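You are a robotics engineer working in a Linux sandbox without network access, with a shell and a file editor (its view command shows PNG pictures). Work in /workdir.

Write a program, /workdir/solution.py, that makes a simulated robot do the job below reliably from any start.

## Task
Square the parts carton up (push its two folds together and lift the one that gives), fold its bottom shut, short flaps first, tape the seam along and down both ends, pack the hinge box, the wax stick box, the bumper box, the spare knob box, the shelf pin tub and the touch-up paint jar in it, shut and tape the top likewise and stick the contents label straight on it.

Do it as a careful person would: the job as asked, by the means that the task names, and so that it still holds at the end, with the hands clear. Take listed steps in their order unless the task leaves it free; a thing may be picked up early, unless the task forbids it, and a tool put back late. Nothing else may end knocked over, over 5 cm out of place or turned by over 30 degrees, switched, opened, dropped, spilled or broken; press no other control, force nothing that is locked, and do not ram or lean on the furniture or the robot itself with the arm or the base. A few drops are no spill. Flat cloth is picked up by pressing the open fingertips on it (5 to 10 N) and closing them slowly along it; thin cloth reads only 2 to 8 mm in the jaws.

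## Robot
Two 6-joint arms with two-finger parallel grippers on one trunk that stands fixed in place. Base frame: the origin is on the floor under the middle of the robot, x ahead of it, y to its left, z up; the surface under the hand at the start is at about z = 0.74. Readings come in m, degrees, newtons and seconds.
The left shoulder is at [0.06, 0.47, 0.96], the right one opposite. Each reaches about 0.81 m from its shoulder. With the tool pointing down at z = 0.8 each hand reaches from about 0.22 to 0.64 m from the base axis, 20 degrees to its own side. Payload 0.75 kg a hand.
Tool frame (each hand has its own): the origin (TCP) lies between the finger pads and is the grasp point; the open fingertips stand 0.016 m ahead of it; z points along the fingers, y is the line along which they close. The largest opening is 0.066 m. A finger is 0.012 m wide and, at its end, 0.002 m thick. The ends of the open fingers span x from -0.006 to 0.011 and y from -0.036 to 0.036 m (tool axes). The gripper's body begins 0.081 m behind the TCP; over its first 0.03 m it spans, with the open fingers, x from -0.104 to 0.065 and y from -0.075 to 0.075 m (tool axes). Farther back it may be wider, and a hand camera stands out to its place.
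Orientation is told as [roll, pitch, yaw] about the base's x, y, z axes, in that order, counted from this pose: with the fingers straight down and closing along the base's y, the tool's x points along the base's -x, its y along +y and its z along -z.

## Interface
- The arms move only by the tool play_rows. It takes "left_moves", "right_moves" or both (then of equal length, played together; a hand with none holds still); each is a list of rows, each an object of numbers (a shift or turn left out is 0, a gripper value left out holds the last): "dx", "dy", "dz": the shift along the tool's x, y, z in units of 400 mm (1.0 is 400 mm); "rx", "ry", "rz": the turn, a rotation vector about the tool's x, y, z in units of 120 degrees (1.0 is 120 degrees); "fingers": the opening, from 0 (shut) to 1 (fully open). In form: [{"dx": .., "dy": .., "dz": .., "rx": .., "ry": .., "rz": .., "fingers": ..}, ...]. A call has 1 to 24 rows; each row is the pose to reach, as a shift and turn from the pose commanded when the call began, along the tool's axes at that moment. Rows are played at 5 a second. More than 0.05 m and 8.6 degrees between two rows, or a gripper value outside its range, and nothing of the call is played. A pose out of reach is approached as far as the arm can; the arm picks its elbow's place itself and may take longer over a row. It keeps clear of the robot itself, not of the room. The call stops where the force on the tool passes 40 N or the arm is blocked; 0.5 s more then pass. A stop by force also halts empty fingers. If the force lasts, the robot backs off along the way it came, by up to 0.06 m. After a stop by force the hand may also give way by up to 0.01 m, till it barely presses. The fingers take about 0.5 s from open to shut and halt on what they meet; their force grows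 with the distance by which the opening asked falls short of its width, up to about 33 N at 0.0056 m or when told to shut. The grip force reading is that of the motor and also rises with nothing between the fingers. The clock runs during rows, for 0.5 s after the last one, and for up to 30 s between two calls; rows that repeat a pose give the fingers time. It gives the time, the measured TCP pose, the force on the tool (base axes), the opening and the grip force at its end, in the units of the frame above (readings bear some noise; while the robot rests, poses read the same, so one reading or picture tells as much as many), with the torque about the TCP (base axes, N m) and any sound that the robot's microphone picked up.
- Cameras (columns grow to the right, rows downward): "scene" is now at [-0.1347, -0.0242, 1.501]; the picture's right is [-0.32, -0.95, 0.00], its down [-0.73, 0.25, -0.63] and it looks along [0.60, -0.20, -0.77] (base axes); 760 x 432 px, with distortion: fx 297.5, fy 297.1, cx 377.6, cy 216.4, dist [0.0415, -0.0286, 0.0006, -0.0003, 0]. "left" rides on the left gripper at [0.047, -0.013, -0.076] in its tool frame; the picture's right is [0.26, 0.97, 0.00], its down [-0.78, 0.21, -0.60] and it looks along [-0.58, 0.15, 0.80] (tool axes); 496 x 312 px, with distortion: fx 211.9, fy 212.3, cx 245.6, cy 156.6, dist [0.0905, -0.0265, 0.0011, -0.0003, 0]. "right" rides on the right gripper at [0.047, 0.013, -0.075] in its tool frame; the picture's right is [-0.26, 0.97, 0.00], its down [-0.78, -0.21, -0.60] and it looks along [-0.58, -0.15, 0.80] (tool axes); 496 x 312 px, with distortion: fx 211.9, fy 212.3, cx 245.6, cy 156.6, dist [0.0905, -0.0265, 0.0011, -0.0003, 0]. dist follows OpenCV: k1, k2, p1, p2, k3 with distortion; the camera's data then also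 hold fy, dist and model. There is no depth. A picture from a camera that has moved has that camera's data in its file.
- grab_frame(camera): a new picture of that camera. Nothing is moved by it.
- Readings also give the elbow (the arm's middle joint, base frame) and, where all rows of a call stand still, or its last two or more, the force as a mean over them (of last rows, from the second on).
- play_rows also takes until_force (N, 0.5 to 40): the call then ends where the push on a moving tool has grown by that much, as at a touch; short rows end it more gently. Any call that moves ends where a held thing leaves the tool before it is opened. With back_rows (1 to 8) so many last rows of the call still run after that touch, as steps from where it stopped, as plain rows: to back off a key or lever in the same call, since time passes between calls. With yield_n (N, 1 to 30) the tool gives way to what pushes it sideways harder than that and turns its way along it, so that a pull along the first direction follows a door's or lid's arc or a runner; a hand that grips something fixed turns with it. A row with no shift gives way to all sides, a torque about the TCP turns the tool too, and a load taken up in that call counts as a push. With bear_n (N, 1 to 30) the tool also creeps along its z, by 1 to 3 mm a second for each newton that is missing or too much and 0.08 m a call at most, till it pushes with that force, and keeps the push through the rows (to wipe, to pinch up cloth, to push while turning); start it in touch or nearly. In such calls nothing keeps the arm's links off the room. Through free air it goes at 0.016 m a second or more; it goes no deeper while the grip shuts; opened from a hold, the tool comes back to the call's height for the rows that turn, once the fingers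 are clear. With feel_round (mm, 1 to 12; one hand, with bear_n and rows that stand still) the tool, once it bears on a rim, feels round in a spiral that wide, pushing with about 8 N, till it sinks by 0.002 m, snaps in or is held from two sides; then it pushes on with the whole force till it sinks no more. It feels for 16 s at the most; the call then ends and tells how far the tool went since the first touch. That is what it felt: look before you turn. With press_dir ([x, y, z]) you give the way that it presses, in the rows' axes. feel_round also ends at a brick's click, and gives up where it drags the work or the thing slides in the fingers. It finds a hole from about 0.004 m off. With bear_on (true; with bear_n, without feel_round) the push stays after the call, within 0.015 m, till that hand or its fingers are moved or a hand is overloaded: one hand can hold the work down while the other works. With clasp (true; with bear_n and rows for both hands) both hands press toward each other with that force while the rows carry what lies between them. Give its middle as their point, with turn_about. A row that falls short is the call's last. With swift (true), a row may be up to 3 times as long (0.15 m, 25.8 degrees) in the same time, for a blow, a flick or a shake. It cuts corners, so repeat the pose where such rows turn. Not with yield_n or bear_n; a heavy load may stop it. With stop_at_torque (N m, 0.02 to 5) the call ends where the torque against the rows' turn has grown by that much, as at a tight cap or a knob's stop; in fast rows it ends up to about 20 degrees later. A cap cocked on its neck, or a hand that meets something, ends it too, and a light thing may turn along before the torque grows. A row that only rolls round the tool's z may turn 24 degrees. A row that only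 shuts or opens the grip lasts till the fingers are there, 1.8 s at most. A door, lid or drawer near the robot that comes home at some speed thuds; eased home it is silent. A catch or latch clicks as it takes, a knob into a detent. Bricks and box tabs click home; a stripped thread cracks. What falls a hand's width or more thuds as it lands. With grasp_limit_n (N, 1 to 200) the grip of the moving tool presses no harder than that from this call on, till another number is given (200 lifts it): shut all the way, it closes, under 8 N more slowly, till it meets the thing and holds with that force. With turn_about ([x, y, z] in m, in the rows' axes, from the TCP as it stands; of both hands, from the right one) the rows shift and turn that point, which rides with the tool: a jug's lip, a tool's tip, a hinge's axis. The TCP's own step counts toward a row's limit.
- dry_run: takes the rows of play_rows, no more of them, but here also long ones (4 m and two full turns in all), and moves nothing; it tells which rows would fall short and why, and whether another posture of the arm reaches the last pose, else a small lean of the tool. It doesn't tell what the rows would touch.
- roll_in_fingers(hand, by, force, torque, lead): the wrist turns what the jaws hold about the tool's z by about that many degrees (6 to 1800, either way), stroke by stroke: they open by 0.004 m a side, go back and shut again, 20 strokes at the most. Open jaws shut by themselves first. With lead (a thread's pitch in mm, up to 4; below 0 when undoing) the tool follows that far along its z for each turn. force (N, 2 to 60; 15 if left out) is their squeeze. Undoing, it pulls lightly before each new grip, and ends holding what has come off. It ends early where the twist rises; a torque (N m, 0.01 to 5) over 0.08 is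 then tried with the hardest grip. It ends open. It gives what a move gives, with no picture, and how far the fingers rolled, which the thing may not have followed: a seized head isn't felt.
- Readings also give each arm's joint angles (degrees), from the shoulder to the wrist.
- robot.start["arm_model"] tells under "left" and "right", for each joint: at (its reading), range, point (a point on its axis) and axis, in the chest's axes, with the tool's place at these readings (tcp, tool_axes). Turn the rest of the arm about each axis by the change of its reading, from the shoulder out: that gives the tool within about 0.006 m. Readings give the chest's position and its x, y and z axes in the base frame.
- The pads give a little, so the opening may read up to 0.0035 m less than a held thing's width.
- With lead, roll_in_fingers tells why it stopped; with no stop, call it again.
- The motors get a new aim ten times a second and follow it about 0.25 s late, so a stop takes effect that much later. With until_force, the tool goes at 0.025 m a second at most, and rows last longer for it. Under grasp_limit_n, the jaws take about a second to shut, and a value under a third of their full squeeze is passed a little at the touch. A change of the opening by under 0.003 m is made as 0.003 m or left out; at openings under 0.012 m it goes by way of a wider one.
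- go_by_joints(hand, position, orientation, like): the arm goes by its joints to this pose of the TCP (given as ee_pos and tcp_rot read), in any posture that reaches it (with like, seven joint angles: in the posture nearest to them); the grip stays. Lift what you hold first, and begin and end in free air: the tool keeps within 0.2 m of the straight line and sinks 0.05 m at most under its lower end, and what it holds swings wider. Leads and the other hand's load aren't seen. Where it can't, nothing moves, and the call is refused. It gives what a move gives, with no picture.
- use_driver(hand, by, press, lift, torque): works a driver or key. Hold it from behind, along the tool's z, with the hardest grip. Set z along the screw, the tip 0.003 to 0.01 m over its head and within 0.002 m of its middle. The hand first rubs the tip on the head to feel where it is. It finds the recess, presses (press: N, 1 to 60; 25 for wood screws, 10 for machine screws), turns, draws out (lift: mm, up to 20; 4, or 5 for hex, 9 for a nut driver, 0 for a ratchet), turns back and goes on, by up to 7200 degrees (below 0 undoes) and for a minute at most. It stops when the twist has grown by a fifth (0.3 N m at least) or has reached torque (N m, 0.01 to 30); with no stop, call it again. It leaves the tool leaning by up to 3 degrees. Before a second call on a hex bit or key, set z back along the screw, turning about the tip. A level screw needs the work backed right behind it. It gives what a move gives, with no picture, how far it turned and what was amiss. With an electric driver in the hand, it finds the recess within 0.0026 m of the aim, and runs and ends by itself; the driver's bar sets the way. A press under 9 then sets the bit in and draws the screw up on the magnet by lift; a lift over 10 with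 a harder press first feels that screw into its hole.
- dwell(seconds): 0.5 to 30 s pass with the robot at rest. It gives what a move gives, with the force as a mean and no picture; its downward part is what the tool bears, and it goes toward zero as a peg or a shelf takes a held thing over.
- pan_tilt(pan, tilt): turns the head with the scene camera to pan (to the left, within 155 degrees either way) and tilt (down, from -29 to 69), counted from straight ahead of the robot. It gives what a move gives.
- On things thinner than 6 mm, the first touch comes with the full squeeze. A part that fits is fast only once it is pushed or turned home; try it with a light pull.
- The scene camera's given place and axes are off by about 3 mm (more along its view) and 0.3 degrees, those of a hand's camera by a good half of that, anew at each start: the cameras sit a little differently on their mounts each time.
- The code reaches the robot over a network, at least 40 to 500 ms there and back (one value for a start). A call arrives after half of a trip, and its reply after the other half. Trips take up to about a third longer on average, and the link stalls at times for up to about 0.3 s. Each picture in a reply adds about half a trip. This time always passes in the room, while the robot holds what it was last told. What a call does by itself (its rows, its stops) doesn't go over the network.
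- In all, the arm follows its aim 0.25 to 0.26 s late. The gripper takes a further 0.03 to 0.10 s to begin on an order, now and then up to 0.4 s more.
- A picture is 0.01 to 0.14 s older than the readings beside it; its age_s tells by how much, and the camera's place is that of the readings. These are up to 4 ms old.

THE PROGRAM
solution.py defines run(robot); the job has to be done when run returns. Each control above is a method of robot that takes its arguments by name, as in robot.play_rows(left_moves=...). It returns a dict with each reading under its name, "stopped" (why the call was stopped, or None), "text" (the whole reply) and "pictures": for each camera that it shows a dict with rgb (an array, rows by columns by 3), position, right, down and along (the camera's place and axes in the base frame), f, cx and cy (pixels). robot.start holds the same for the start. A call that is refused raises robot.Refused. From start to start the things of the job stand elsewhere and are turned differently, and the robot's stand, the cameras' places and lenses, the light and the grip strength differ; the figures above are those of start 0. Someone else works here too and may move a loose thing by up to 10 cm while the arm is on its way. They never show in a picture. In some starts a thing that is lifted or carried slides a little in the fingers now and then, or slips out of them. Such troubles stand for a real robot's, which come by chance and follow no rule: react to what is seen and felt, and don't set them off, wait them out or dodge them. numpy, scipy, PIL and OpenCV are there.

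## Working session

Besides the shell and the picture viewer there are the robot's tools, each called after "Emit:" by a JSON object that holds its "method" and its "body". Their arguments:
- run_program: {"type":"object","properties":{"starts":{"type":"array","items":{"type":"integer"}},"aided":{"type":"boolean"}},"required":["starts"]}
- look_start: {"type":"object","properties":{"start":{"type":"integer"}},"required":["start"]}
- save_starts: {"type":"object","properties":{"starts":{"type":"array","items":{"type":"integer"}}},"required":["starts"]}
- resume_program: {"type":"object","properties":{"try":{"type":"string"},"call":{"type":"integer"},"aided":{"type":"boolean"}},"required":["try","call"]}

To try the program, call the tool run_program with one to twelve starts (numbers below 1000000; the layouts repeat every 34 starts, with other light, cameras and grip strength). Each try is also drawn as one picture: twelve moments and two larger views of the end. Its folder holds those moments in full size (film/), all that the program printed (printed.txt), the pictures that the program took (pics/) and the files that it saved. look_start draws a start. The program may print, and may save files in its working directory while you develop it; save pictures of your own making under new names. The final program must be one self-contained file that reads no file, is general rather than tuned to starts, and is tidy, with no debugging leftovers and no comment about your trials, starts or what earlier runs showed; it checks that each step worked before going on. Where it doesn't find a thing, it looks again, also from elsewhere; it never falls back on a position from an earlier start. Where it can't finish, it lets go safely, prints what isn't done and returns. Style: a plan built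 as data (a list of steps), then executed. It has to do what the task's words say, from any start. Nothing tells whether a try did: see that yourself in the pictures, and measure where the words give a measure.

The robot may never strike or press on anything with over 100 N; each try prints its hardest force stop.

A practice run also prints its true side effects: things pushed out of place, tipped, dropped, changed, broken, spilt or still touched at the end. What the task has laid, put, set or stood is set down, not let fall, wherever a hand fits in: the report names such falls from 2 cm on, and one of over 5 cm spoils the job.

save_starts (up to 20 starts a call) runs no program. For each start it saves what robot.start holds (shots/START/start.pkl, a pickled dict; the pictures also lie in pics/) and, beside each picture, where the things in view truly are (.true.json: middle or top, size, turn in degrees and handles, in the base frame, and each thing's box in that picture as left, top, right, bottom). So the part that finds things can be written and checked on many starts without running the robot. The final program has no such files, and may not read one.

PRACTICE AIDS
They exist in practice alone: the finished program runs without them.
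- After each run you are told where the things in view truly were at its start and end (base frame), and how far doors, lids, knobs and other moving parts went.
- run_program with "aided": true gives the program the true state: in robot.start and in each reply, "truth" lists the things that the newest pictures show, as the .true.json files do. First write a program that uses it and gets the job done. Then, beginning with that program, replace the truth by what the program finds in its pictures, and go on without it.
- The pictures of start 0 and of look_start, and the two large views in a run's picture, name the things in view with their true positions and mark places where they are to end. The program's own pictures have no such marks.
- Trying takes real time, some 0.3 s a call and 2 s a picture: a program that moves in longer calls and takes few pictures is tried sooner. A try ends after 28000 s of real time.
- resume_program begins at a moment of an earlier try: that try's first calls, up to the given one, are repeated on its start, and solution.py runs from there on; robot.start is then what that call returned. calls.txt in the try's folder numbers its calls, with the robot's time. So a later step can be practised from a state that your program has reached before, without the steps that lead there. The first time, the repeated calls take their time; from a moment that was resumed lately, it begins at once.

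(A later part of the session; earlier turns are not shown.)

View /tmp/a.png

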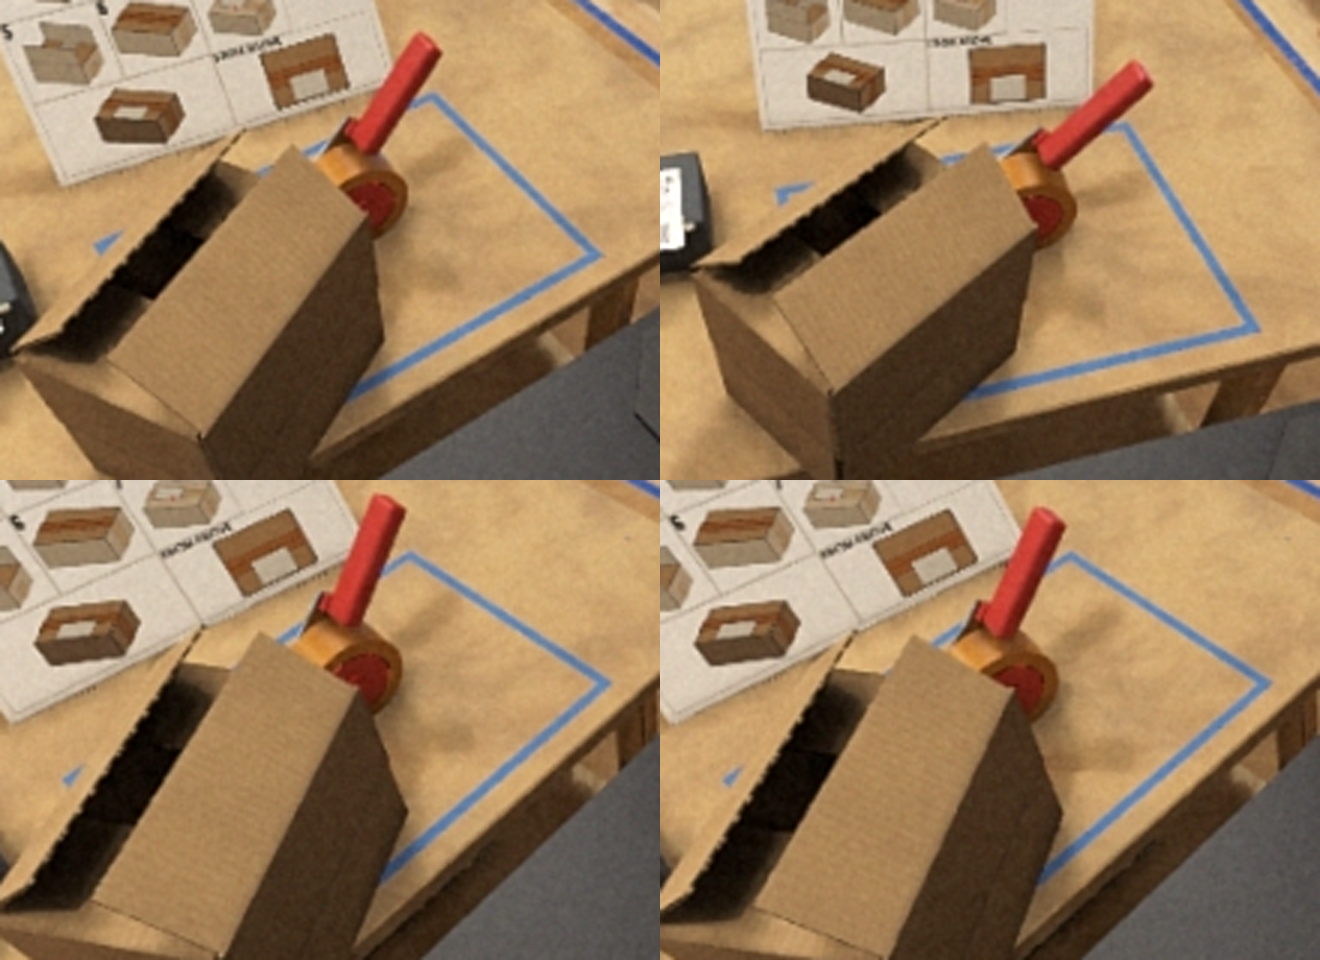

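```bash
cd /workdir; grep -l "fallen" runs/*/log.txt | while read f; do n=$(grep "fallen" $f | grep -vc "\[(0, -\?[0-9]*, \(1.0\|0.9\)"); [ $n -gt 0 ] && echo $f $n $(grep -c righting $f); done; cat src/vision.py; cat src/dev2.py | sed -n 1,75p
```

```text
runs/088_start37/log.txt 21 0
runs/088_start41/log.txt 27 0
runs/088_start43/log.txt 13 4
runs/088_start45/log.txt 4 2
runs/089_start34/log.txt 6 3
runs/091_start78/log.txt 1 0
runs/093_start139/log.txt 66 17


# ---------------------------------------------------------------- fitting shapes to pictures

# A tint is the least of some sums of a pixel's redness, blueness and lightness, counted from those of the bench, and one.
TINTS = {"blue": [(0, 2.0, 0, -0.4)], "green": [(-1.7, 0, 0, 0), (-1.7, -1.7, 0, 0)], "yellow": [(0, -1.8, 0, 0), (-2.7, -1.8, 0, 0)],
         "orange": [(3.3, 0, 0, -0.1)], "red": [(1.1, 1.1, 0, -0.15), (2.0, 0, 0, -0.3)], "grey": [(0, 4.5, 0, 0), (0, -4.5, 0, 3.0)],
         "dark": [(0, 4.5, -0.9, -0.3), (0, -4.5, 0, 3.0)], "bright": [(0, 4.5, 0, 0), (0, 0, 1.5, 0)],
         "white": [(0, 4.5, 0, 0), (0, -4.5, 0, 3.0), (0, 0, 1.0, 0.7)], "wood": [(4, 0, 0, 1.3), (-4, 0, 0, 1.4), (0, 4, 0, 1.6), (0, -6, 0, 1.4)]}


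class Sight(View):
    """A view that knows its colours and where the arms stand in its way."""

    def __init__(self, view, balls):
        self.__dict__.update(view.__dict__)
        self.balls, self.maps = balls, {}
        logs = np.log(cv2.GaussianBlur(self.rgb.astype(np.float32), (0, 0), 0.6) + 8)
        red, blue, light = logs[..., 0] - logs[..., 1], logs[..., 2] - logs[..., 1], logs.mean(2)
        wood = (np.abs(red - 0.24) < 0.16) & (np.abs(blue + 0.42) < 0.18) & (light > 4.4)
        usual = (0.215, -0.39, 4.95)
        self.red, self.blue, self.light = (m - (np.median(m[wood]) if wood.mean() > 0.05 else u) for m, u in zip((red, blue, light), usual))

    def balance(self, points):
        """Count the colours from those at these points, such as a carton's shaded floor."""
        pixels, self.maps = self.project(points), {}
        self.red, self.blue, self.light = (m - np.median(self.sample(m, pixels)) for m in (self.red, self.blue, self.light))

    def tint(self, name):
        """How much each pixel has of a colour, from 0 to 1."""
        if name not in self.maps:
            sums = [a * self.red + b * self.blue + c * self.light + d for a, b, c, d in TINTS[name]]
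            self.maps[name] = np.clip(np.min(sums, 0), 0, 1).astype(np.float32)
        return self.maps[name]

    def sees(self, points, blocks=()):
        """Which points lie in the picture, with neither an arm nor one of the blocks before them."""
        rays = points - self.p
        far = np.linalg.norm(rays, axis=1)
        rays = rays / far[:, None]
        centres, radii = self.balls[0] - self.p, self.balls[1] + 0.003
        along = rays @ centres.T
        hidden = ((centres ** 2).sum(1) - along ** 2 < radii ** 2) & (along > 0) & (along < far[:, None])
        seen = self.shows(self.project(points), 3) & ~hidden[:, np.linalg.norm(centres, axis=1) > radii + 0.004].any(1)
        for centre, R, half in blocks:
            ends = (np.stack([-half, half])[:, None] - (self.p - centre) @ R) / (rays @ R + 1e-12)
            enter, leave = ends.min(0).max(1), ends.max(0).min(1)
            seen &= ~((enter < leave) & (enter > 0) & (enter < far - 0.012))
        return seen


def corners(b):
    return b[0] + (np.array([(x, y, z) for x in (-1, 1) for y in (-1, 1) for z in (-1, 1)]) * b[2]) @ b[1].T


def ring(centre, radius, axes=np.eye(3)):
    return centre + radius * np.array([heading(a) for a in range(0, 360, 20)]) @ axes.T


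def outline(view, points, first=0):
    """The edges round a convex part, as pairs of indices counted from first."""
    hull = first + cv2.convexHull(view.project(points).astype(np.float32), returnPoints=False)[:, 0]
    return list(zip(hull, np.roll(hull, -1)))


def edge_points(view, points, edges, blocks=(), spacing=4.0):
    """Visible places along the edges: their weights on the points, their pixels and the edges' normals there."""
    pixels, rows, directions = view.project(points), [], []
    for a, b in edges:
        n = int(np.clip(np.linalg.norm(pixels[a] - pixels[b]) / spacing, 1, 24))
        weights = np.zeros((n, len(points)))
        weights[:, b] = (np.arange(n) + 0.5) / n
        weights[:, a] = 1 - weights[:, b]
        rows.append(weights)
        directions += [points[b] - points[a]] * n
    weights = np.vstack(rows)
    seen = view.sees(weights @ points, blocks)
    places = weights[seen] @ points
    at = view.project(places)
    along = view.project(places + 0.01 * np.array(directions)[seen]) - at
    return weights[seen], at, along[:, ::-1] * [1, -1] / (np.linalg.norm(along, axis=1)[:, None] + 1e-9)


def edge_strength(view, tint, at, normals, offsets):
    """How much like an edge the picture is at offsets (half a pixel apart) along the normals.

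    For a tint that is its fall toward the outside, for "line" a dark line, for "any" a step or line in the brightness."""
    wide = np.r_[offsets[0] - np.arange(4, 0, -1) / 2, offsets, offsets[-1] + np.arange(1, 5) / 2]
    across = at[:, None] + wide[:, None] * normals[:, None]
    image, along = view.tint(tint) if tint in TINTS else view.light, normals[:, None, ::-1] * [1, -1]
    profile = np.mean([view.sample(image, across + k * along) for k in ((-1, 0, 1) if tint in TINTS else (-2, -1, 0, 1, 2))], 0)
    step = profile[:, 2:-6] - profile[:, 6:-2]
    if tint in TINTS:
        return np.maximum(step, 0)
    line = (profile[:, :-8] + profile[:, 8:]) / 2 - profile[:, 4:-4]
    return 4 * np.tanh((np.hypot(step, line) if tint == "any" else 1.5 * np.maximum(line, 0)) / 0.6)


def fit_shape(shape, edges, x, spread, views, reaches, blocks=lambda x: ()):
    """Parameters near x for which the points shape(x) fit the pictures, and the share of their edges that is found there.

    edges(view, points) gives pairs of a tint and its edges; reaches are the ever shorter distances searched, in metres."""
    x, first = np.array(x, float), np.array(x, float)

    def misfit(x, found):
        points = shape(x)
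        return np.concatenate([((view.project(weights @ points) - at) * normals).sum(1) for view, weights, at, normals in found] + [np.zeros(0)])

    for reach in reaches:
        points, found, looked = shape(x), [], 0
        for view in views:
            span = np.ceil(2 * max(1.5, reach * view.f[0] / np.linalg.norm(points.mean(0) - view.p))) / 2
            offsets = np.arange(-span, span + 0.1, 0.5)
            for tint, pairs in edges(view, points):
                weights, at, normals = edge_points(view, points, pairs, blocks(x))
                looked += len(at)
                if len(at):
                    strength = edge_strength(view, tint, at, normals, offsets)
                    best = (strength * np.exp(-0.7 * (offsets / span) ** 2)).argmax(1)
                    near = strength ** 4 * (np.abs(offsets - offsets[best, None]) < 1.6)
                    good = strength[np.arange(len(at)), best] > 0.17
                    shift = (near @ offsets) / (near.sum(1) + 1e-12)
                    found.append((view, weights[good], (at + shift[:, None] * normals)[good], normals[good]))
        for _ in range(4):
            off = misfit(x, found)
            slopes = np.column_stack([(misfit(x + 0.02 * step, found) - off) / 0.02 for step in np.diag(spread)])
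            weighted = slopes.T / (1 + (off / max(0.7, span / 4)) ** 2)
            x -= spread * np.linalg.solve(weighted @ slopes + np.eye(len(x)), weighted @ off + (x - first) / spread)
    return x, float((np.abs(misfit(x, found)) < 1.3).sum() / max(looked, 12))


def in_and_around(view, points):
    """Pixels within the outline of the points, and in a band round it."""
    hull = cv2.convexHull(view.project(points).astype(np.float32))[:, 0]
    middle, rim = hull.mean(0), np.vstack([hull + k * (np.roll(hull, 1, 0) - hull) for k in (0, 0.33, 0.67)])
    return [middle + np.array(k)[:, None, None] * (rim - middle) for k in ((0.3, 0.55, 0.7, 0.82), (1.3, 1.5))]


def contrast(top, step, plus, minus, yaw):
    """For each place in a top view: how much higher that is at the points plus than at the points minus, turned by yaw."""
    points = np.vstack([plus, minus])
    weights = np.r_[np.full(len(plus), 1 / len(plus)), np.full(len(minus), -1 / len(minus))]
    half = int(np.linalg.norm(points[:, :2], axis=1).max() / step) + 2
    template = np.zeros((2 * half + 1,) * 2, np.float32)
    np.add.at(template, tuple(np.round((points @ rot(Z, yaw).T)[:, :2] / step).astype(int).T + half), weights)
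    return cv2.filter2D(top, -1, template, borderType=cv2.BORDER_CONSTANT)


def match(top, xs, ys, plus, minus, yaws):
    """Place and yaw at which a top view has the most contrast, and that contrast."""
    scores = np.array([contrast(top, xs[1] - xs[0], plus, minus, yaw) for yaw in yaws])
    k, i, j = np.unravel_index(scores.argmax(), scores.shape)
    return vec(xs[i], ys[j], yaws[k]), float(scores.max())


def grid(low, high, step):
    return np.arange(low[0], high[0], step), np.arange(low[1], high[1], step)


def border(size, count=16):
    """Points round a level rectangle."""
    ends = corners(block(np.zeros(3), (*size, 0)))[[0, 2, 6, 4]]
    return np.vstack([np.linspace(a, b, count, endpoint=False) for a, b in zip(ends, np.roll(ends, 1, 0))])


def peaks(image, count, apart):
    """Indices of the highest places of an image."""
    rows, columns = np.nonzero((image == ndimage.maximum_filter(image, apart)) & (image > 0.08))
    return sorted(zip(rows, columns), key=lambda at: -image[at])[:count]
_picture = Rig.picture
def _dev_picture(self, camera):
    v = _picture(self, camera)
    if self.reply['time_s'] >= 0:
        os.makedirs('views', exist_ok=True)
        B = [arm_balls(h, a.q, a.opening) for h, a in self.arm.items()]
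        pickle.dump(dict(view=v.__dict__, balls=[np.concatenate(p) for p in zip(*B)], truth=dict(self.fresh), pose={h: a.pose for h, a in self.arm.items()}, camera=camera), open(f'views/{self.n:04d}{camera[0]}.pkl', 'wb'))
    return v
Rig.picture = _dev_picture
def check(g, name, thing, *scores):
    T = g.fresh; e = ''
    if isinstance(thing, Item) and name in T: t = T[name]; e = f"{((thing.foot - t['centre'])[:2] * 1000).round()} {0 if thing.round else wrap(thing.yaw - t['yaw'], 180):.0f}" + (f" TILT {t['tilt']}" if t['tilt'] > 5 else '')
    elif name == 'label' and 'contents label' in T: t = T['contents label']; e = f"{((thing.middle - t['centre'])[:2] * 1000).round()} {thing.yaw - t['yaw'] - 90:.0f}"
    elif name == 'tape gun' and 'red tape gun' in T: t = T['red tape gun']; e = f"{((thing.handle - t['handles'][0])[:2] * 1000).round()} {thing.yaw - t['yaw']:.0f}"
    elif name == 'flat carton':
        e = f'at {thing.middle[:2].round(3)} {thing.yaw:.1f}'
        if 'left wall' in T: e += f" err {((thing.at(-.12) - T['left wall']['centre'])[:2] * 1000).round()}"
    elif name == 'carton':
        e = f'at {thing.centre[:2].round(3)} {thing.yaw:.1f} sh {thing.shear:.0f} fl {np.round(thing.flaps)}'
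        try:
            c, u, a, m, th = box_truth(g, False); sh = (90 - th) * np.sign(np.cross(thing.up, u) @ m)
            e += f" err {((thing.centre - c) * 1000).round()} {thing.yaw - azimuth(u):.1f} sh {thing.shear - sh:.1f} true" + ''.join(f" {T[n]['now']:.0f}" for n in sorted(T, key=lambda n: (n.split()[0] in ('front', 'back'), n)) if n.endswith(('top' if thing.stance == UPRIGHT else 'bottom') + ' flap'))
        except Exception: pass
    print(f'#{g.n} see {name} {e}', np.round(scores, 2))
SKIP = ('robot', 'arm', 'reply', 'rng', 'fresh', 'placed_for')
def keep(g, tag=''):
    if g.reply['time_s'] < 0: return
    st = dict(job={k: v for k, v in g.__dict__.items() if k not in SKIP}, arms={h: {k: v for k, v in a.__dict__.items() if k in ('sent', 'goal', 'trim', 'load', 'push', 'point', 'offset')} for h, a in g.arm.items()},
              reply={k: v for k, v in g.reply.items() if k != 'pictures'}, truth=dict(TRUTH), placed_for=getattr(g.placed_for, '__name__', None))
    dump(st, f"/workdir/cache/k{start_id(None)}_{g.reply['time_s']:.1f}.pkl"); print('KEEP', tag, 'time', g.reply['time_s'], 'n', g.n)
    open('/workdir/cache/index.txt', 'a').write(f"{os.path.basename(os.getcwd())} start {start_id(None)} time {g.reply['time_s']:.1f} n {g.n} {tag}\n")
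class _P(pickle.Pickler):
    def reducer_override(s, o):
        if type(o).__name__ in ('Item', 'Feeder', 'Gun', 'Flat', 'Carton', 'Clutter', 'Tube') and not isinstance(o, type): return dict, ({'__class': type(o).__name__, **o.__dict__},)
        return NotImplemented
def dump(o, f): _P(open(f, 'wb')).dump(o)
def revive(o):
    if isinstance(o, dict):
        d = {k: revive(v) for k, v in o.items()}
        if '__class' in d: c = globals()[d.pop('__class')]; x = c.__new__(c); x.__dict__.update(d); return x
        return d
    return type(o)(revive(v) for v in o) if type(o) in (list, tuple) else o
def job(robot):
    g = Job(robot); g.n = 0; g.fresh = {t['name'].replace('parts carton ', ''): t for t in robot.start.get('truth', [])}; TRUTH.update(g.fresh)
    t = getattr(robot, '__dict__', {}).get('kept_time', robot.start['time_s'])
    if t > 0:
        fs = sorted((round(abs(float(f.split('_')[-1][:-4]) - t) * 2), -os.path.getmtime(f), f) for f in glob.glob(f"/workdir/cache/k{start_id(None)}_*.pkl"))
        assert fs and fs[0][0] <= 1, ('no kept state', t)
        st = revive(pickle.load(open(fs[0][2], 'rb'))); g.__dict__.update(st['job']); TRUTH.update({**st['truth'], **g.fresh}); MOUNT.update(g.fit['mount'])
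        for h, a in g.arm.items(): a.__dict__.update(st['arms'][h])
        g.placed_for = getattr(g, st.get('placed_for') or 'x', None)
    if t > 0 and 'lost' not in st['job']: g.lost = set(ITEMS) - set(g.items)
    if hasattr(g, 'clutter') and not hasattr(g.clutter, 'bare_to'): g.clutter.bare_to = g.mark[1] + .517
    if robot.start['time_s'] < 0:
        globals().update(find_flat=lambda *a: (g.flat, 1), fit_flat=lambda f, v: (f, 1), fit_carton=lambda c, *a, **k: (c, 1), find_gun=lambda *a: (g.gun, 1), find_fallen_gun=lambda *a: (g.gun, 1), fit_gun=lambda f, v: (f, 1),
                         find_label=lambda *a: (g.feeder if len(a) < 4 else Feeder(a[1], a[4], a[3]), 1), fit_hanging_label=lambda *a: (0, 1), share_inside=lambda *a: 1, fit_label=lambda f, v: (f, 1), find_item=lambda n, *a, **k: (g.items[n], 1), tape_contrast=lambda *a: 1, show=lambda *a: 0, box_truth=lambda *a: 0, fit_grip=lambda p, e, grip, *a: (grip, 1), carton=lambda *a: 0)
        _grip = Rig.grip; Sealer.lag = lambda *a: 0; _roll = Sealer.roll; Sealer.roll = lambda s, w: (_roll(s, w), setattr(s, 'heard', 'rip')); globals().update(filling=lambda *a: 1)
        def fake(self, hand, opening, rows=4, **o):
            _grip(self, hand, opening, rows); w = opening * .066 if opening else (min([(np.linalg.norm(i.foot - self.pose(hand)[0]), i.size[1]) for i in self.items.values()] + [(.07, .022 if hand == R else .001)])[1]); self.robot.r[hand + '_opening'] = self.arm[hand].opening = w; return w
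        Rig.grip = fake
    return g
def hush(g):
    g.call('pan_tilt', pan=150, tilt=-29); g.call('grab_frame', camera='scene'); g.head = None
def step(g, f, *a, tries=3):
    for k in range(tries):
        try: print(f'== {f.__name__} {a} t={g.reply["time_s"]:.0f}'); return f(*a)
        except Trouble as e:
            print('TROUBLE', repr(e))
            if k == tries - 1: raise
            g.rest(); g.note_items(g.scene(10), [n for n in g.items if n not in g.packed])
def label_true(g, K):
    t = g.fresh.get('contents label')
    if not t: print(g.n, 'label unseen'); return
    c = np.array(t['centre']) - K.at(0, 0)
    print(f"#{g.n} label u{c@K.along*1000:.0f} a{c@K.across*1000:.0f} z{c[2]*1000:.0f} yaw{wrap(t['yaw']+90-K.yaw):.0f} tilt{t['tilt']}", ((np.array(t['foot_top_z']) - K.at(0, 0)[2]) * 1000).round())
```

```bash
cd /workdir; cat src/core.py | sed -n 150,444p
```

```text
    if near is None:
        return q
    return min((q, other_wrist(q)), key=lambda s: np.abs(s - near).sum())


def other_wrist(q):
    """The second wrist posture that gives the same tool pose."""
    return vec(*q[:3], q[3] - np.copysign(np.pi, q[3]), -q[4], q[5] - np.copysign(np.pi, q[5]))


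def densify(poses, step=0.03, turn=6.5):
    out = [poses[0]]
    for a, b in zip(poses, poses[1:]):
        n = steps_needed(a, b, step, turn)
        out += [between(a, b, (i + 1) / n) for i in range(n)]
    return out


def joints_along(hand, poses, q):
    path = []
    for p, R in poses:
        before, q = q, ik(hand, p, R, near=q)
        if np.abs(q - before).max() > 0.9 or np.any(q < JOINT_RANGE[:, 0]) or np.any(q > JOINT_RANGE[:, 1]):
            raise OutOfReach(f"the {hand} arm's joints cannot follow to {np.round(p, 3)}")
        path.append(q)
    return path


def postures_for(hand, poses):
    """The joint paths that follow all the poses, as (margin, path), best first."""
    poses, found = densify([pose[:2] for pose in poses]), []
    first = ik(hand, *poses[0])
    for q in (first, other_wrist(first)):
        try:
            path = joints_along(hand, poses, q)
            found.append((min(map(joint_margin, path)), path))
        except OutOfReach:
            pass
    if not found:
        raise OutOfReach(f"the {hand} arm cannot follow the way from {np.round(poses[0][0], 3)}")
    return sorted(found, key=lambda f: -f[0])


def joint_margin(q):
    """Degrees left to the nearest joint limit, full stretch or straight wrist."""
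    left = min((q - JOINT_RANGE[:, 0]).min(), (JOINT_RANGE[:, 1] - q).min(), q[2] - ELBOW_LEAN - 0.12, abs(q[4]) - 0.1)
    return float(np.degrees(left))


def joint_torques(hand, q, force, at):
    points, axes, _ = chain(hand, q)
    return np.cross(axes, at - points) @ force


def sag(hand, q, load):
    """How far the soft joints give under the arm's own weight and a load (newtons, place in the tool frame)."""
    points, axes, (p, R) = chain(hand, q)
    own = (joint_torques(hand, q, -5.5 * Z, points[2]) * [0, 1, 0, 0, 0, 0]
           + joint_torques(hand, q, -6.9 * Z, (points[2] + points[3]) / 2) * [0, 1, 1, 0, 0, 0]
           + joint_torques(hand, q, -8.8 * Z, points[3] + 0.08 * R[:, 2]))
    give = np.radians(own * [0, 0.2, 0.17, 0, 0, 0] + [0, -0.72, -0.58, 0, 0, 0])
    return give + joint_torques(hand, q, -load[0] * Z, p + R @ load[1]) / JOINT_STIFFNESS


# ---------------------------------------------------------------- motion

NO_LOAD = (0.0, np.zeros(3))


def halted(reply):
    return bool(reply["stopped"]) or "now the measured one" in reply["text"]


class Arm:
    """One arm's state. Poses are true ones: the readings corrected by the calibrated joint offsets."""

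    def __init__(self, hand, reply):
        self.hand = hand
        self.offset = np.zeros(6)
        self.load = NO_LOAD
        self.point = np.zeros(3)
        self.read(reply)
        self.resync()

    def read(self, reply):
        hand = self.hand
        angles = np.radians(np.delete(reply[hand + "_joint angles"], 2))
        self.angles = angles * JOINT_SIGN[hand]
        self.reading = (np.array(reply[hand + "_ee_pos"], float),
                        Rotation.from_euler("xyz", reply[hand + "_tcp_rot"], degrees=True).as_matrix() @ DOWN)
        self.opening = reply[hand + "_opening"]
        self.force = np.array(reply[hand + "_contact_force"], float)

    def resync(self):
        """Take the measured pose as the commanded one, as the robot does after a stop."""
        self.sent = self.reading
        self.goal = self.q
        self.trim = np.zeros(6)
        self.push = np.zeros(3)

    @property
    def pose(self):
        (p0, R0), (p1, R1) = fk(self.hand, self.angles, NOMINAL), fk(self.hand, self.angles + self.offset)
        return self.reading[0] + p1 - p0, R1 @ R0.T @ self.reading[1]

    @property
    def q(self):
        rough = self.angles + self.offset
        try:
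            fine = ik(self.hand, *self.pose, near=rough)
        except OutOfReach:
            return rough
        return fine if np.abs(fine - rough).max() < 0.006 else rough

    @property
    def target(self):
        return fk(self.hand, self.goal)

    def command(self, q, lead, push):
        """The pose to send so that the soft joints come to q while the tool pushes; lead overcomes their friction."""
        c = q - self.offset - sag(self.hand, q, self.load) + self.trim + lead * JOINT_FRICTION
        p, R = fk(self.hand, q)
        c += joint_torques(self.hand, q, push, p + R @ self.point) / JOINT_STIFFNESS
        c[2] = max(c[2], ELBOW_LEAN + 0.08)
        return fk(self.hand, np.clip(c, JOINT_RANGE[:, 0] + 0.01, JOINT_RANGE[:, 1] - 0.01), NOMINAL)

    def commands(self, path, start, pushes):
        lead, out = np.zeros(6), []
        for before, q, push in zip([start] + path, path, pushes):
            lead = np.clip(lead + (q - before) / np.radians(0.12), -1, 1)
            out.append(self.command(q, lead, push))
        return out + [out[-1], self.command(path[-1], np.zeros(6), pushes[-1])]


class Rig:
    """Moves both arms and takes pictures."""

    def __init__(self, robot):
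        self.robot = robot
        self.arm = {hand: Arm(hand, robot.start) for hand in HANDS}
        self.reply, self.heard = robot.start, ""
        self.held = {hand: None for hand in HANDS}
        self.camera_fix = {name: np.zeros(6) for name in ("scene",) + HANDS}

    def call(self, name, **arguments):
        reply = getattr(self.robot, name)(**arguments)
        if "left_ee_pos" in reply:
            self.reply = reply
            self.heard += "".join(line for line in reply["text"].splitlines() if line.startswith("heard"))
            for arm in self.arm.values():
                arm.read(reply)
        return reply

    def pose(self, hand):
        return self.arm[hand].pose

    def target(self, hand):
        return self.arm[hand].target

    def send(self, poses, fingers, **options):
        """Play commanded poses (hand: list); False if the robot stopped or fell short."""
        rows = {hand: [] for hand in poses}
        for k in range(len(next(iter(poses.values())))):
            last = {hand: rows[hand][-1] if k else self.arm[hand].sent for hand in poses}
            n = max(steps_needed(last[hand], poses[hand][k], 0.048, 8.3) for hand in poses)
            for hand in poses:
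                rows[hand] += [between(last[hand], poses[hand][k], (i + 1) / n) for i in range(n)]
        for first in range(0, len(next(iter(rows.values()))), 24):
            moves = {}
            for hand in rows:
                p0, R0 = self.arm[hand].sent
                moves[hand + "_moves"] = [
                    dict(zip(("dx", "dy", "dz", "rx", "ry", "rz"),
                             np.r_[R0.T @ (p - p0) / 0.4, turn_of(R0.T @ R) / 120].tolist()),
                         **({} if fingers.get(hand) is None else {"fingers": float(fingers[hand])}))
                    for p, R in rows[hand][first:first + 24]]
            reply = self.call("play_rows", **moves, **options)
            for hand in rows:
                if halted(reply):
                    self.arm[hand].resync()
                else:
                    self.arm[hand].sent = rows[hand][first:first + 24][-1]
            if halted(reply):
                self.check_grips()
                return False
            short = [hand for hand in rows if hand + " hand out of reach" in reply["text"]]
            for hand in short:
                self.arm[hand].resync()
                self.by_joints(hand, self.arm[hand].goal)
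            if short:
                return False
        return True

    def follow(self, paths, fingers=None, start=None, pushes=None, **options):
        """Follow joint paths (hand: list of joint vectors) of equal length."""
        poses = {}
        for hand, path in paths.items():
            arm = self.arm[hand]
            push = pushes[hand] if pushes else [np.zeros(3)] * len(path)
            poses[hand] = arm.commands(path, (start or {}).get(hand, arm.goal), push)
            arm.goal, arm.push = path[-1], push[-1]
        return self.send(poses, fingers or {}, **options)

    def trace(self, ways, step=0.03, turn=6.5, fingers=None, **options):
        """Move straight through waypoints, both hands in step. A waypoint is a pose, with or without a force to exert."""
        dense, pushes = {hand: [] for hand in ways}, {hand: [] for hand in ways}
        last = {hand: (*self.target(hand), self.arm[hand].push) for hand in ways}
        for k in range(len(next(iter(ways.values())))):
            new = {hand: (*ways[hand][k], np.zeros(3))[:3] for hand in ways}
            n = max(max(steps_needed(last[hand], new[hand], step, turn), int(np.linalg.norm(new[hand][2] - last[hand][2]) / 3))
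                    for hand in ways)
            for hand in ways:
                dense[hand] += [between(last[hand], new[hand], (i + 1) / n) for i in range(n)]
                pushes[hand] += list(np.linspace(last[hand][2], new[hand][2], n + 1)[1:])
            last = new
        paths = {hand: joints_along(hand, dense[hand], self.arm[hand].goal) for hand in ways}
        return self.follow(paths, fingers, pushes=pushes, **options)

    def go(self, hand, p=None, R=None, fingers=None, **options):
        now = self.target(hand)
        pose = (now[0] if p is None else np.asarray(p, float), now[1] if R is None else R)
        return self.trace({hand: [pose]}, fingers={hand: fingers}, **options)

    def shift(self, hand, by, **options):
        return self.go(hand, self.target(hand)[0] + by, **options)

    def swing_path(self, hand, q, least=1):
        q0 = self.arm[hand].goal
        n = max(least, int(np.degrees(np.abs(q - q0).max()) / 9) + 1)
        while True:
            path = [q0 + (q - q0) * k / n for k in range(n + 1)]
            poses = [fk(hand, s) for s in path]
            if all(steps_needed(a, b, 0.036, 7.0) == 1 for a, b in zip(poses, poses[1:])):
                return path[1:]
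            n += 1 + n // 8

    def swing(self, poses, fingers=None, **options):
        """Move by the joints to poses (hand: pose)."""
        goals = {hand: ik(hand, *pose) for hand, pose in poses.items()}
        n = max(len(self.swing_path(hand, q)) for hand, q in goals.items())
        paths = {hand: self.swing_path(hand, q, n) for hand, q in goals.items()}
        n = max(map(len, paths.values()))
        return self.follow({hand: path + path[-1:] * (n - len(path)) for hand, path in paths.items()}, fingers, **options)

    def by_joints(self, hand, q):
        """Go straight by the joints, also through a straight wrist; None if the robot refuses."""
        arm = self.arm[hand]
        p, R = arm.command(q, np.zeros(6), np.zeros(3))
        like = np.insert(np.degrees(q - arm.offset) * JOINT_SIGN[hand], 2, 0.0)
        try:
            reply = self.call("go_by_joints", hand=hand, position=p.tolist(), like=like.tolist(),
                              orientation=Rotation.from_matrix(R @ DOWN.T).as_euler("xyz", degrees=True).tolist())
        except self.robot.Refused:
            return None
        arm.sent, arm.goal = (p, R), q
        if halted(reply):
            arm.resync()
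            self.check_grips()
        return not halted(reply)

    def check_grips(self):
        for hand in HANDS:
            if self.held[hand] is not None and f"({hand} hand): the held thing left" in self.reply["text"]:
                self.let_go(hand)
                raise Slipped(f"something slipped out of the {hand} hand")

    def let_go(self, hand):
        self.held[hand], self.arm[hand].load, self.arm[hand].point = None, NO_LOAD, np.zeros(3)

    def settle(self, hand, within=0.002, tries=3):
        """In free air: work off what is left between the target and the measured pose."""
        arm = self.arm[hand]
        for attempt in range(tries):
            (p, R), (p1, R1) = arm.pose, arm.target
            if np.linalg.norm(p1 - p) < within and np.linalg.norm(turn_of(R1 @ R.T)) < 0.7:
                break
            q = arm.q
            arm.trim = np.clip(arm.trim + (0.8 if attempt else 0.6) * (arm.goal - q), -0.05, 0.05)
            if not self.follow({hand: [arm.goal]}, start={hand: q}):
                break

    def grip(self, hand, opening, rows=4):
        """Set the fingers (0 shut, 1 open) and return their opening in metres. A stop halts them, so they are then told again."""
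        for _ in range(3):
            if self.send({hand: [self.arm[hand].sent] * rows}, {hand: min(opening, 1.0)}):
                break
            self.shift(hand, 0.003 * Z)
        return self.arm[hand].opening

    def picture(self, camera):
        view = View(self.call("grab_frame", camera=camera)["pictures"][camera])
        if camera in HANDS:
            view.carry(self.arm[camera].reading, self.pose(camera))
        view.p, view.R = view.adjusted(self.camera_fix[camera])
        return view
```

```bash
cd /workdir; for d in 087_start1 088_start37 088_start41 088_start43 089_start34 093_start139; do echo "## $d"; grep -B7 "slipped out of the right" runs/$d/log.txt | cut -c1-150; done; cat src/dev.py | sed -n 1,88p | cut -c1-200 | head -60
```

```text
## 087_start1
   >> 564 ['heard: snap']
564 r(-162,5,62) lean 10 e[-3.  2. -9.] F[ 2.  0. -6.] o0.0218
  tilt 8
  gun grip [0.0411 0.     0.0157] [  0.  -35.5   0. ] 0.3
   true   [0.0054 0.     0.0233] [  0.  -51.1   0. ]
  tilt 8
   >> 574 ['stopped in row 9 (right hand): the held thing left the tool; the commanded pose is now the measured one']
Trouble: something slipped out of the right hand
## 088_start37
389 r(-37,11,11) lean 85 e[  3.   2. -12.] F[ 9. -4. -3.] o0.0281
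390 r(-21,9,11) lean 69 e[  1.   2. -11.] F[-5.  3.  0.] o0.0283
391 r(-16,9,12) lean 58 e[-1.  1. -9.] F[-1. -0. -1.] o0.0283
392 r(-28,8,11) lean 44 e[ -1.   2. -10.] F[ 1.  0. -4.] o0.0281
393 r(-63,6,12) lean 28 e[ -3.   3. -11.] F[-4.  1. -0.] o0.0258
  tilt 10
   >> 397 ['heard: thud', 'stopped in row 5 (right hand): the held thing left the tool; the commanded pose is now the measured one']
Trouble: something slipped out of the right hand
## 088_start41
366 r(-157,4,-41) lean 41 e[-0.  2. -9.] F[ 0.  1. -7.] o0.0219
367 r(-163,4,-13) lean 29 e[-3.  2. -7.] F[-6.  3. -7.] o0.0219
368 r(-166,5,22) lean 19 e[-3.  2. -8.] F[-4.  3. -6.] o0.0219
   >> 369 ['heard: snap']
369 r(-165,6,64) lean 9 e[-2.  2. -6.] F[-2.  2. -4.] o0.0216
INJECT ('end', 1)
   >> 370 ['heard: thud, thud']
Trouble: something slipped out of the right hand
## 088_start43
   true   [0.054  0.     0.0034] [-0.  -0.8  0. ]
#699 see carton at [ 0.405 -0.125] -64.3 sh 1 fl [90. 49.] err [ 2.  0. -0.] 0.3 sh 1.3 true 87 48 [0.86]
#701 see carton at [ 0.405 -0.126] -64.1 sh 0 fl [91. 49.] err [ 3.  1. -0.] 0.5 sh 0.5 true 87 87 48 48 [0.85]
#705 press l p[ 0.369 -0.053  0.862] e[-1.  1.  3.] dq[ 0.1 -0.6  0.2 -0.3  0.5  0. ] F[ 2. -2. 22.] o0.065
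#705  C[0.481, -0.089, 0.792] y-64 t90 lb=90 lt=90 ft=90 bt=90 lw=90 
#706 see carton at [ 0.405 -0.125] -64.0 sh 0 fl [90. 90.] err [ 2.  2. -0.] 0.6 sh 0.7 true 90 90 90 [0.91]
INJECT ('start', 2)
Trouble: something slipped out of the right hand
## 089_start34
740 r(-155,-0,-41) lean 41 e[ 1.  2. -8.] F[-3.  3. -7.] o0.0219
741 r(-157,-0,-16) lean 29 e[ 1.  1. -9.] F[-5.  3. -6.] o0.0219
742 r(-165,-3,21) lean 18 e[-0.  1. -7.] F[-1.  2. -5.] o0.0219
   >> 743 ['heard: snap']
743 r(-163,-3,62) lean 9 e[-1.  1. -6.] F[ 0.  0. -4.] o0.0217
  tilt 8
   >> 749 ['heard: thud', 'stopped in row 6 (right hand): the held thing left the tool; the commanded pose is now the measured one']
Trouble: something slipped out of the right hand
## 093_start139
#344  r p[ 0.561 -0.661  0.778] e[-2. -1. -8.] dq[-0.1  1.  -0.3 -0.2 -0.2  0.5] F[ 2. -1. -6.] o0.0226
   true   [0.0557 0.     0.0027] [ 0.   0.6 -0. ]
#346  r p[ 0.551 -0.579  0.825] e[-0. -1. -1.] dq[-0.2  0.  -0.2  0.3  0.1 -0.6] F[ 2.  1. -2.] o0.0218
   true   [0.0558 0.     0.0026] [-0.  -1.4 -0. ]
#347  r p[ 0.551 -0.579  0.878] e[-0. -1. -7.] dq[-0.1  1.1 -0.3 -0.2 -0.2 -0.2] F[ 1.  0. -9.] o0.0218
   true   [0.0555 0.     0.0025] [-0.  -1.6 -0. ]
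   >> 350 ['stopped in row 15 (right hand): the held thing left the tool; the commanded pose is now the measured one']
Trouble: something slipped out of the right hand
import builtins, pickle, os, json, glob, time, warnings
warnings.simplefilter('ignore')
np.set_printoptions(precision=4, suppress=True, linewidth=170)
_log = open('log.txt', 'w')
def print(*a, **k): builtins.print(*a, **k, file=_log, flush=True)
TRUTH = {}
_call = Rig.call
def _dev_call(self, name, **kw):
    self.n = getattr(self, 'n', 0) + 1
    try: r = _call(self, name, **kw)
    except self.robot.Refused as e:
        print('   >> REFUSED', self.n, name, str(e)[:200], np.round(kw.get('like', [])), np.degrees(self.arm[kw.get('hand', 'left')].angles).round()); raise
    self.fresh = {t['name'].replace('parts carton ', ''): t for t in r.get('truth', []) or []}
    TRUTH.update(self.fresh)
    if 'left_ee_pos' in r:
        odd = [l for l in r["text"].split("\n") if not l.startswith(("time_s", "left_", "right_", "chest", "head", "left joints", "right joints", "truth", "stops so far"))]
        if odd: print("   >>", self.n, [o[:150] for o in odd])
    return r
Rig.call = _dev_call
def carton(g, tag=''):
    T = g.fresh; s = f'#{g.n} {tag} '
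    if 'parts carton' in T: t = T['parts carton']; s += f"C{t['centre']} y{t['yaw']:.0f} t{t['tilt']} "
    for n, t in sorted(T.items(), key=lambda a: a[0].split()[1:]):
        if 'now' in t and (abs(t['now']) > 2.5 or 'wall' in n) and not (n == 'back wall' and 'left wall' in T): s += ''.join(w[0] for w in n.split()[:2]) + f"={t['now']:.0f} "
    print(s)
def show(g, h, tag=''):
    a = g.arm[h]
    print(f"#{g.n} {tag} {h[0]} p{a.pose[0].round(3)} e{((a.pose[0] - a.target[0]) * 1000).round(0)} dq{np.degrees(a.q - a.goal).round(1)} F{a.force.round(0)} o{a.opening}")
def start_id(robot):
    return int(os.getcwd().split('start')[-1].split('_')[0]) if 'start' in os.getcwd() else int(os.environ.get('START', 0))
def flat_frame():
    """A = middle of left fold on the table, u = along walls to the right fold, a = toward the top flaps"""
    f = TRUTH['front bottom flap']; u = -unit(f['axis']); a = unit(np.cross(Z, u))
    m = np.array(f['pivot']) + 0.051 * a; m[2] = TABLE
    return m - 0.12 * u, u, a
def watch(g, n=8, dt=0.5):
    for k in range(n): g.call('dwell', seconds=dt); carton(g, f"t={g.reply['time_s']:.1f}")
def keepview(g, cam, name):
    v = g.look(cam); pickle.dump(v.__dict__, open(f'view_{name}.pkl', 'wb')); return v
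def box_truth(g, say=True):
    """centre, u (left->right wall), a (bottom->top), m (front->back wall) from whatever is in view"""
    T = g.fresh; th = np.radians(next((T[n]['now'] if n != 'back wall' else 180 - T[n]['now'] for n in ('left wall', 'right wall', 'back wall') if n in T), 90))
    e = 0.1725 * vec(np.cos(th), 0, np.sin(th)); P, Q = [], []
    mid = {'front': -e / 2, 'back': e / 2, 'left': vec(-0.1225, 0, 0), 'right': vec(0.1225, 0, 0)}
    for n, t in T.items():
        w = n.split()
        if n == 'parts carton': P.append(mid['front']); Q.append(t['centre'])
        elif w[-1] == 'wall': P.append(mid[w[0]]); Q.append(t['centre'])
        elif w[-1] == 'flap': P.append(mid[w[0]] + vec(0, (0.051 if w[0] in ('front', 'back') else 0.047) * (1 if w[1] == 'top' else -1), 0)); Q.append(t['pivot'])
    if len(P) < 3 and say: return
    P, Q = np.array(P), np.array(Q); r, res = Rotation.align_vectors(Q - Q.mean(0), P - P.mean(0)); R = r.as_matrix()
    c = Q.mean(0) - R @ P.mean(0)
    if say: print(f'   box c{c.round(3)} u{R[:,0].round(2)} a{R[:,1].round(2)} th{np.degrees(th):.0f} n{len(P)} res{res*1000:.1f}')
    return c, R[:, 0], R[:, 1], R[:, 2], np.degrees(th)
_follow = Rig.follow
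def _dev_follow(self, paths, *a, **k):
    n = len(next(iter(paths.values()))); gap = 1
    for i in range(n):
        B = [self.balls(h, paths[h][i] if h in paths else None) for h in HANDS]; gap = min(gap, gap_between(*B))
        B = [self.balls(h, paths[h][i] if h in paths else None, as_read=True) for h in HANDS]
```

```bash
cd /workdir; cat runs/088_start41/solution.py | tail -32; grep "093_start139\|093_start121" cache/index.txt; cat src/carton.py
```

```text
for _f in ('core','world','cam','calib','vision','carton','things','finding','ways','skills','plan','dev','dev2'): exec(compile(open(f'/workdir/src/{_f}.py').read(),_f,'exec'))
def run(robot):
    case = {35: ('lift', 1), 37: ('start', 1), 39: ('mid', 1), 41: ('end', 1), 43: ('start', 2), 45: ('lift', 2)}.get(start_id(None))
    seen = {}
    def drop(g, where):
        seen[where] = seen.get(where, 0) + 1
        if case == (where, seen[where]):
            print('INJECT', case); g.grip(R, 1); g.grip(R, 0); g.check_holding(R, 0.022)
    take, roll = Sealer.take_gun, Sealer.roll
    def take2(g): take(g); drop(g, 'lift')
    def roll2(g, K, a, b):
        drop(g, 'mid' if a else 'start'); roll(g, K, a, b)
        if a: drop(g, 'end')
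    Sealer.take_gun, Sealer.roll = take2, roll2
    devrun(robot)
093_start139 start 139 time 115.2 n 58 0 calibrate the arms and cameras
093_start121 start 121 time 101.9 n 59 0 calibrate the arms and cameras
093_start139 start 139 time 146.8 n 73 1 find the things
093_start121 start 121 time 131.0 n 74 1 find the things
093_start139 start 139 time 186.3 n 95 2 set the items aside
093_start121 start 121 time 161.2 n 93 2 set the items aside
093_start139 start 139 time 224.6 n 115 3 set the items aside
093_start121 start 121 time 191.2 n 112 3 set the items aside
093_start139 start 139 time 261.3 n 133 4 set the items aside
093_start121 start 121 time 222.5 n 132 4 set the items aside
093_start139 start 139 time 300.5 n 155 5 set the items aside
093_start121 start 121 time 258.2 n 154 5 set the items aside
093_start121 start 121 time 286.9 n 172 6 set the items aside
093_start139 start 139 time 340.6 n 175 6 set the items aside
093_start121 start 121 time 323.2 n 194 7 set the items aside
093_start139 start 139 time 421.9 n 218 7 set the items aside
093_start139 start 139 time 499.2 n 250 8 square the carton up
093_start139 start 139 time 552.1 n 280 9 stand the carton bottom up
093_start139 start 139 time 643.1 n 321 10 fold the bottom shut, short flaps first


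# ---------------------------------------------------------------- the carton

LENGTH, WIDTH, HEIGHT, BOARD = 0.24, 0.17, 0.101, 0.004
LONG_FLAP, SHORT_FLAP = 0.085, 0.082


def tip(p, R):
    """The tool pose that puts the fingertips at p."""
    return p - 0.016 * R[:, 2], R


# The dark lines on the flat carton: the slots between its flaps, its creases and the edges that face the robot.
FLAT_LINES = np.array([(x, y, TABLE + z) for x, y, z in (
    (-0.035, 0.052, 0.011), (-0.035, 0.128, 0.011), (-0.035, -0.052, 0.011), (-0.035, -0.128, 0.011),
    (-0.2, 0.047, 0.008), (-0.04, 0.047, 0.012), (-0.2, -0.047, 0.008), (-0.04, -0.047, 0.012),
    (-0.03, 0.051, 0.013), (0.2, 0.051, 0.013), (-0.03, -0.051, 0.013), (0.2, -0.051, 0.013),
    (-0.2, -0.134, 0.005), (0.2, -0.136, 0.007), (-0.206, -0.13, 0.004), (-0.206, 0.13, 0.004))])


class Flat:
    """The carton lying flat: its middle, the direction from its left fold to its right one, and how far those have opened."""

    def __init__(self, middle, yaw, angle=2.0):
        self.middle, self.yaw, self.along, self.angle = vec(*middle[:2], TABLE), yaw, heading(yaw), angle

    def at(self, along, across=0.0, up=0.0):
        return self.middle + rot(Z, self.yaw) @ vec(along, across, up)

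    def surface(self):
        return np.array([self.at(x, y, 0.007) for x, y, _ in border((LENGTH + WIDTH, 0.272))])

    def blocks(self):
        return [block(self.at(0, 0, 0.007), (LENGTH + WIDTH, 0.272, 0.014), rot(Z, self.yaw))]


LYING, ON_FLAPS, UPRIGHT = "lying on its side", "standing on its open flaps", "standing on its bottom"


class Carton:
    """The opened carton: the place of its middle, its long direction, how it stands, and its upper flaps' angles.

    Lying, its upper end is the one toward the robot. Shear is by how much its corners are off the square."""

    def __init__(self, place, yaw, stance, flaps=(0, 0), shear=0.0):
        self.yaw, self.stance, self.flaps, self.shear = yaw, stance, tuple(flaps), shear
        level = {LYING: 0.002 + (WIDTH + 0.002) / 2 * np.cos(np.radians(shear)), ON_FLAPS: 0.137, UPRIGHT: 0.052}[stance]
        self.centre, self.along = vec(*place[:2], TABLE + level), heading(yaw)
        self.up = heading(yaw - 90) if stance == LYING else Z
        self.across = np.cross(self.up, self.along)
        self.slant = rot(self.up, -shear) @ self.across

    def at(self, along, across, up=0.0):
        """A point given from the middle of the upper rim."""
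        return self.centre + along * self.along + across * self.slant + (HEIGHT / 2 + up) * self.up

    def with_flaps(self, short, long):
        return Carton(self.centre, self.yaw, self.stance, (short, long), self.shear)

    def hinge(self, kind, side):
        """Middle of an upper flap's crease, and the way in which that flap folds."""
        if kind == "short":
            return self.at(side * (LENGTH / 2 + 0.001), 0, -BOARD), side * np.cross(self.up, self.slant)
        return self.at(0, side * (WIDTH / 2 + 0.001)), -side * self.across

    def sides(self):
        """For each wall: its crease, its axes, its width and depth, and its flap's axes and length."""
        for kind, span, reach, angle in zip(("short", "long"), (WIDTH, LENGTH), (SHORT_FLAP, LONG_FLAP), self.flaps):
            for side in (1, -1):
                hinge, inward = self.hinge(kind, side)
                axes = np.column_stack([inward, np.cross(self.up, inward), self.up])
                depth = (hinge - self.centre) @ self.up + (0.052 if self.stance == UPRIGHT else HEIGHT / 2 + reach)
                yield hinge, axes, span, depth, rot(axes[:, 1], angle) @ axes, reach

    def blocks(self):
        return [b for hinge, axes, span, depth, flap, reach in self.sides()
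                for b in (block(hinge - depth / 2 * self.up, (BOARD, span, depth), axes),
                          block(hinge + reach / 2 * flap[:, 2], (BOARD, span - 0.005, reach), flap))]

    def points(self):
        """For each wall, both ends of its foot, of its crease and of its flap's free edge."""
        out = []
        for hinge, axes, span, depth, flap, reach in self.sides():
            outside, half = hinge - 0.003 * axes[:, 0], (span / 2 + 0.003) * axes[:, 1]
            edge = hinge + reach * flap[:, 2] - 0.001 * flap[:, 0]
            out += [middle + end * half for middle in (outside - depth * self.up, outside, edge) for end in (1, -1)]
        return np.array(out)

    def edges(self):
        """Those that can be seen as edges, as pairs of indices into points()."""
        pairs = []
        for wall in range(4):
            angle, covered = self.flaps[wall // 2], wall < 2 and self.flaps[1] > 70
            own = [(0, 1), (0, 2)] + ([(2, 3)] if angle > 25 else []) + ([] if covered or wall > 1 and angle > 80 else [(2, 4), (3, 5), (4, 5)])
            pairs += [(6 * wall + a, 6 * wall + b) for a, b in own]
        return pairs

    def surface(self):
        """Points spread over all its edges."""
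        points = self.points()
        return np.vstack([np.linspace(points[6 * wall + a], points[6 * wall + b], 9)
                          for wall in range(4) for a, b in ((0, 1), (0, 2), (2, 3), (2, 4), (4, 5))])


def on_flap(hinge, inward, angle, radius, off=0.0):
    """The point at radius from a flap's crease, off its outer face, when it is folded by angle."""
    c, s = np.cos(np.radians(angle)), np.sin(np.radians(angle))
    return hinge + radius * (c * Z + s * inward) + off * (s * Z - c * inward)
```

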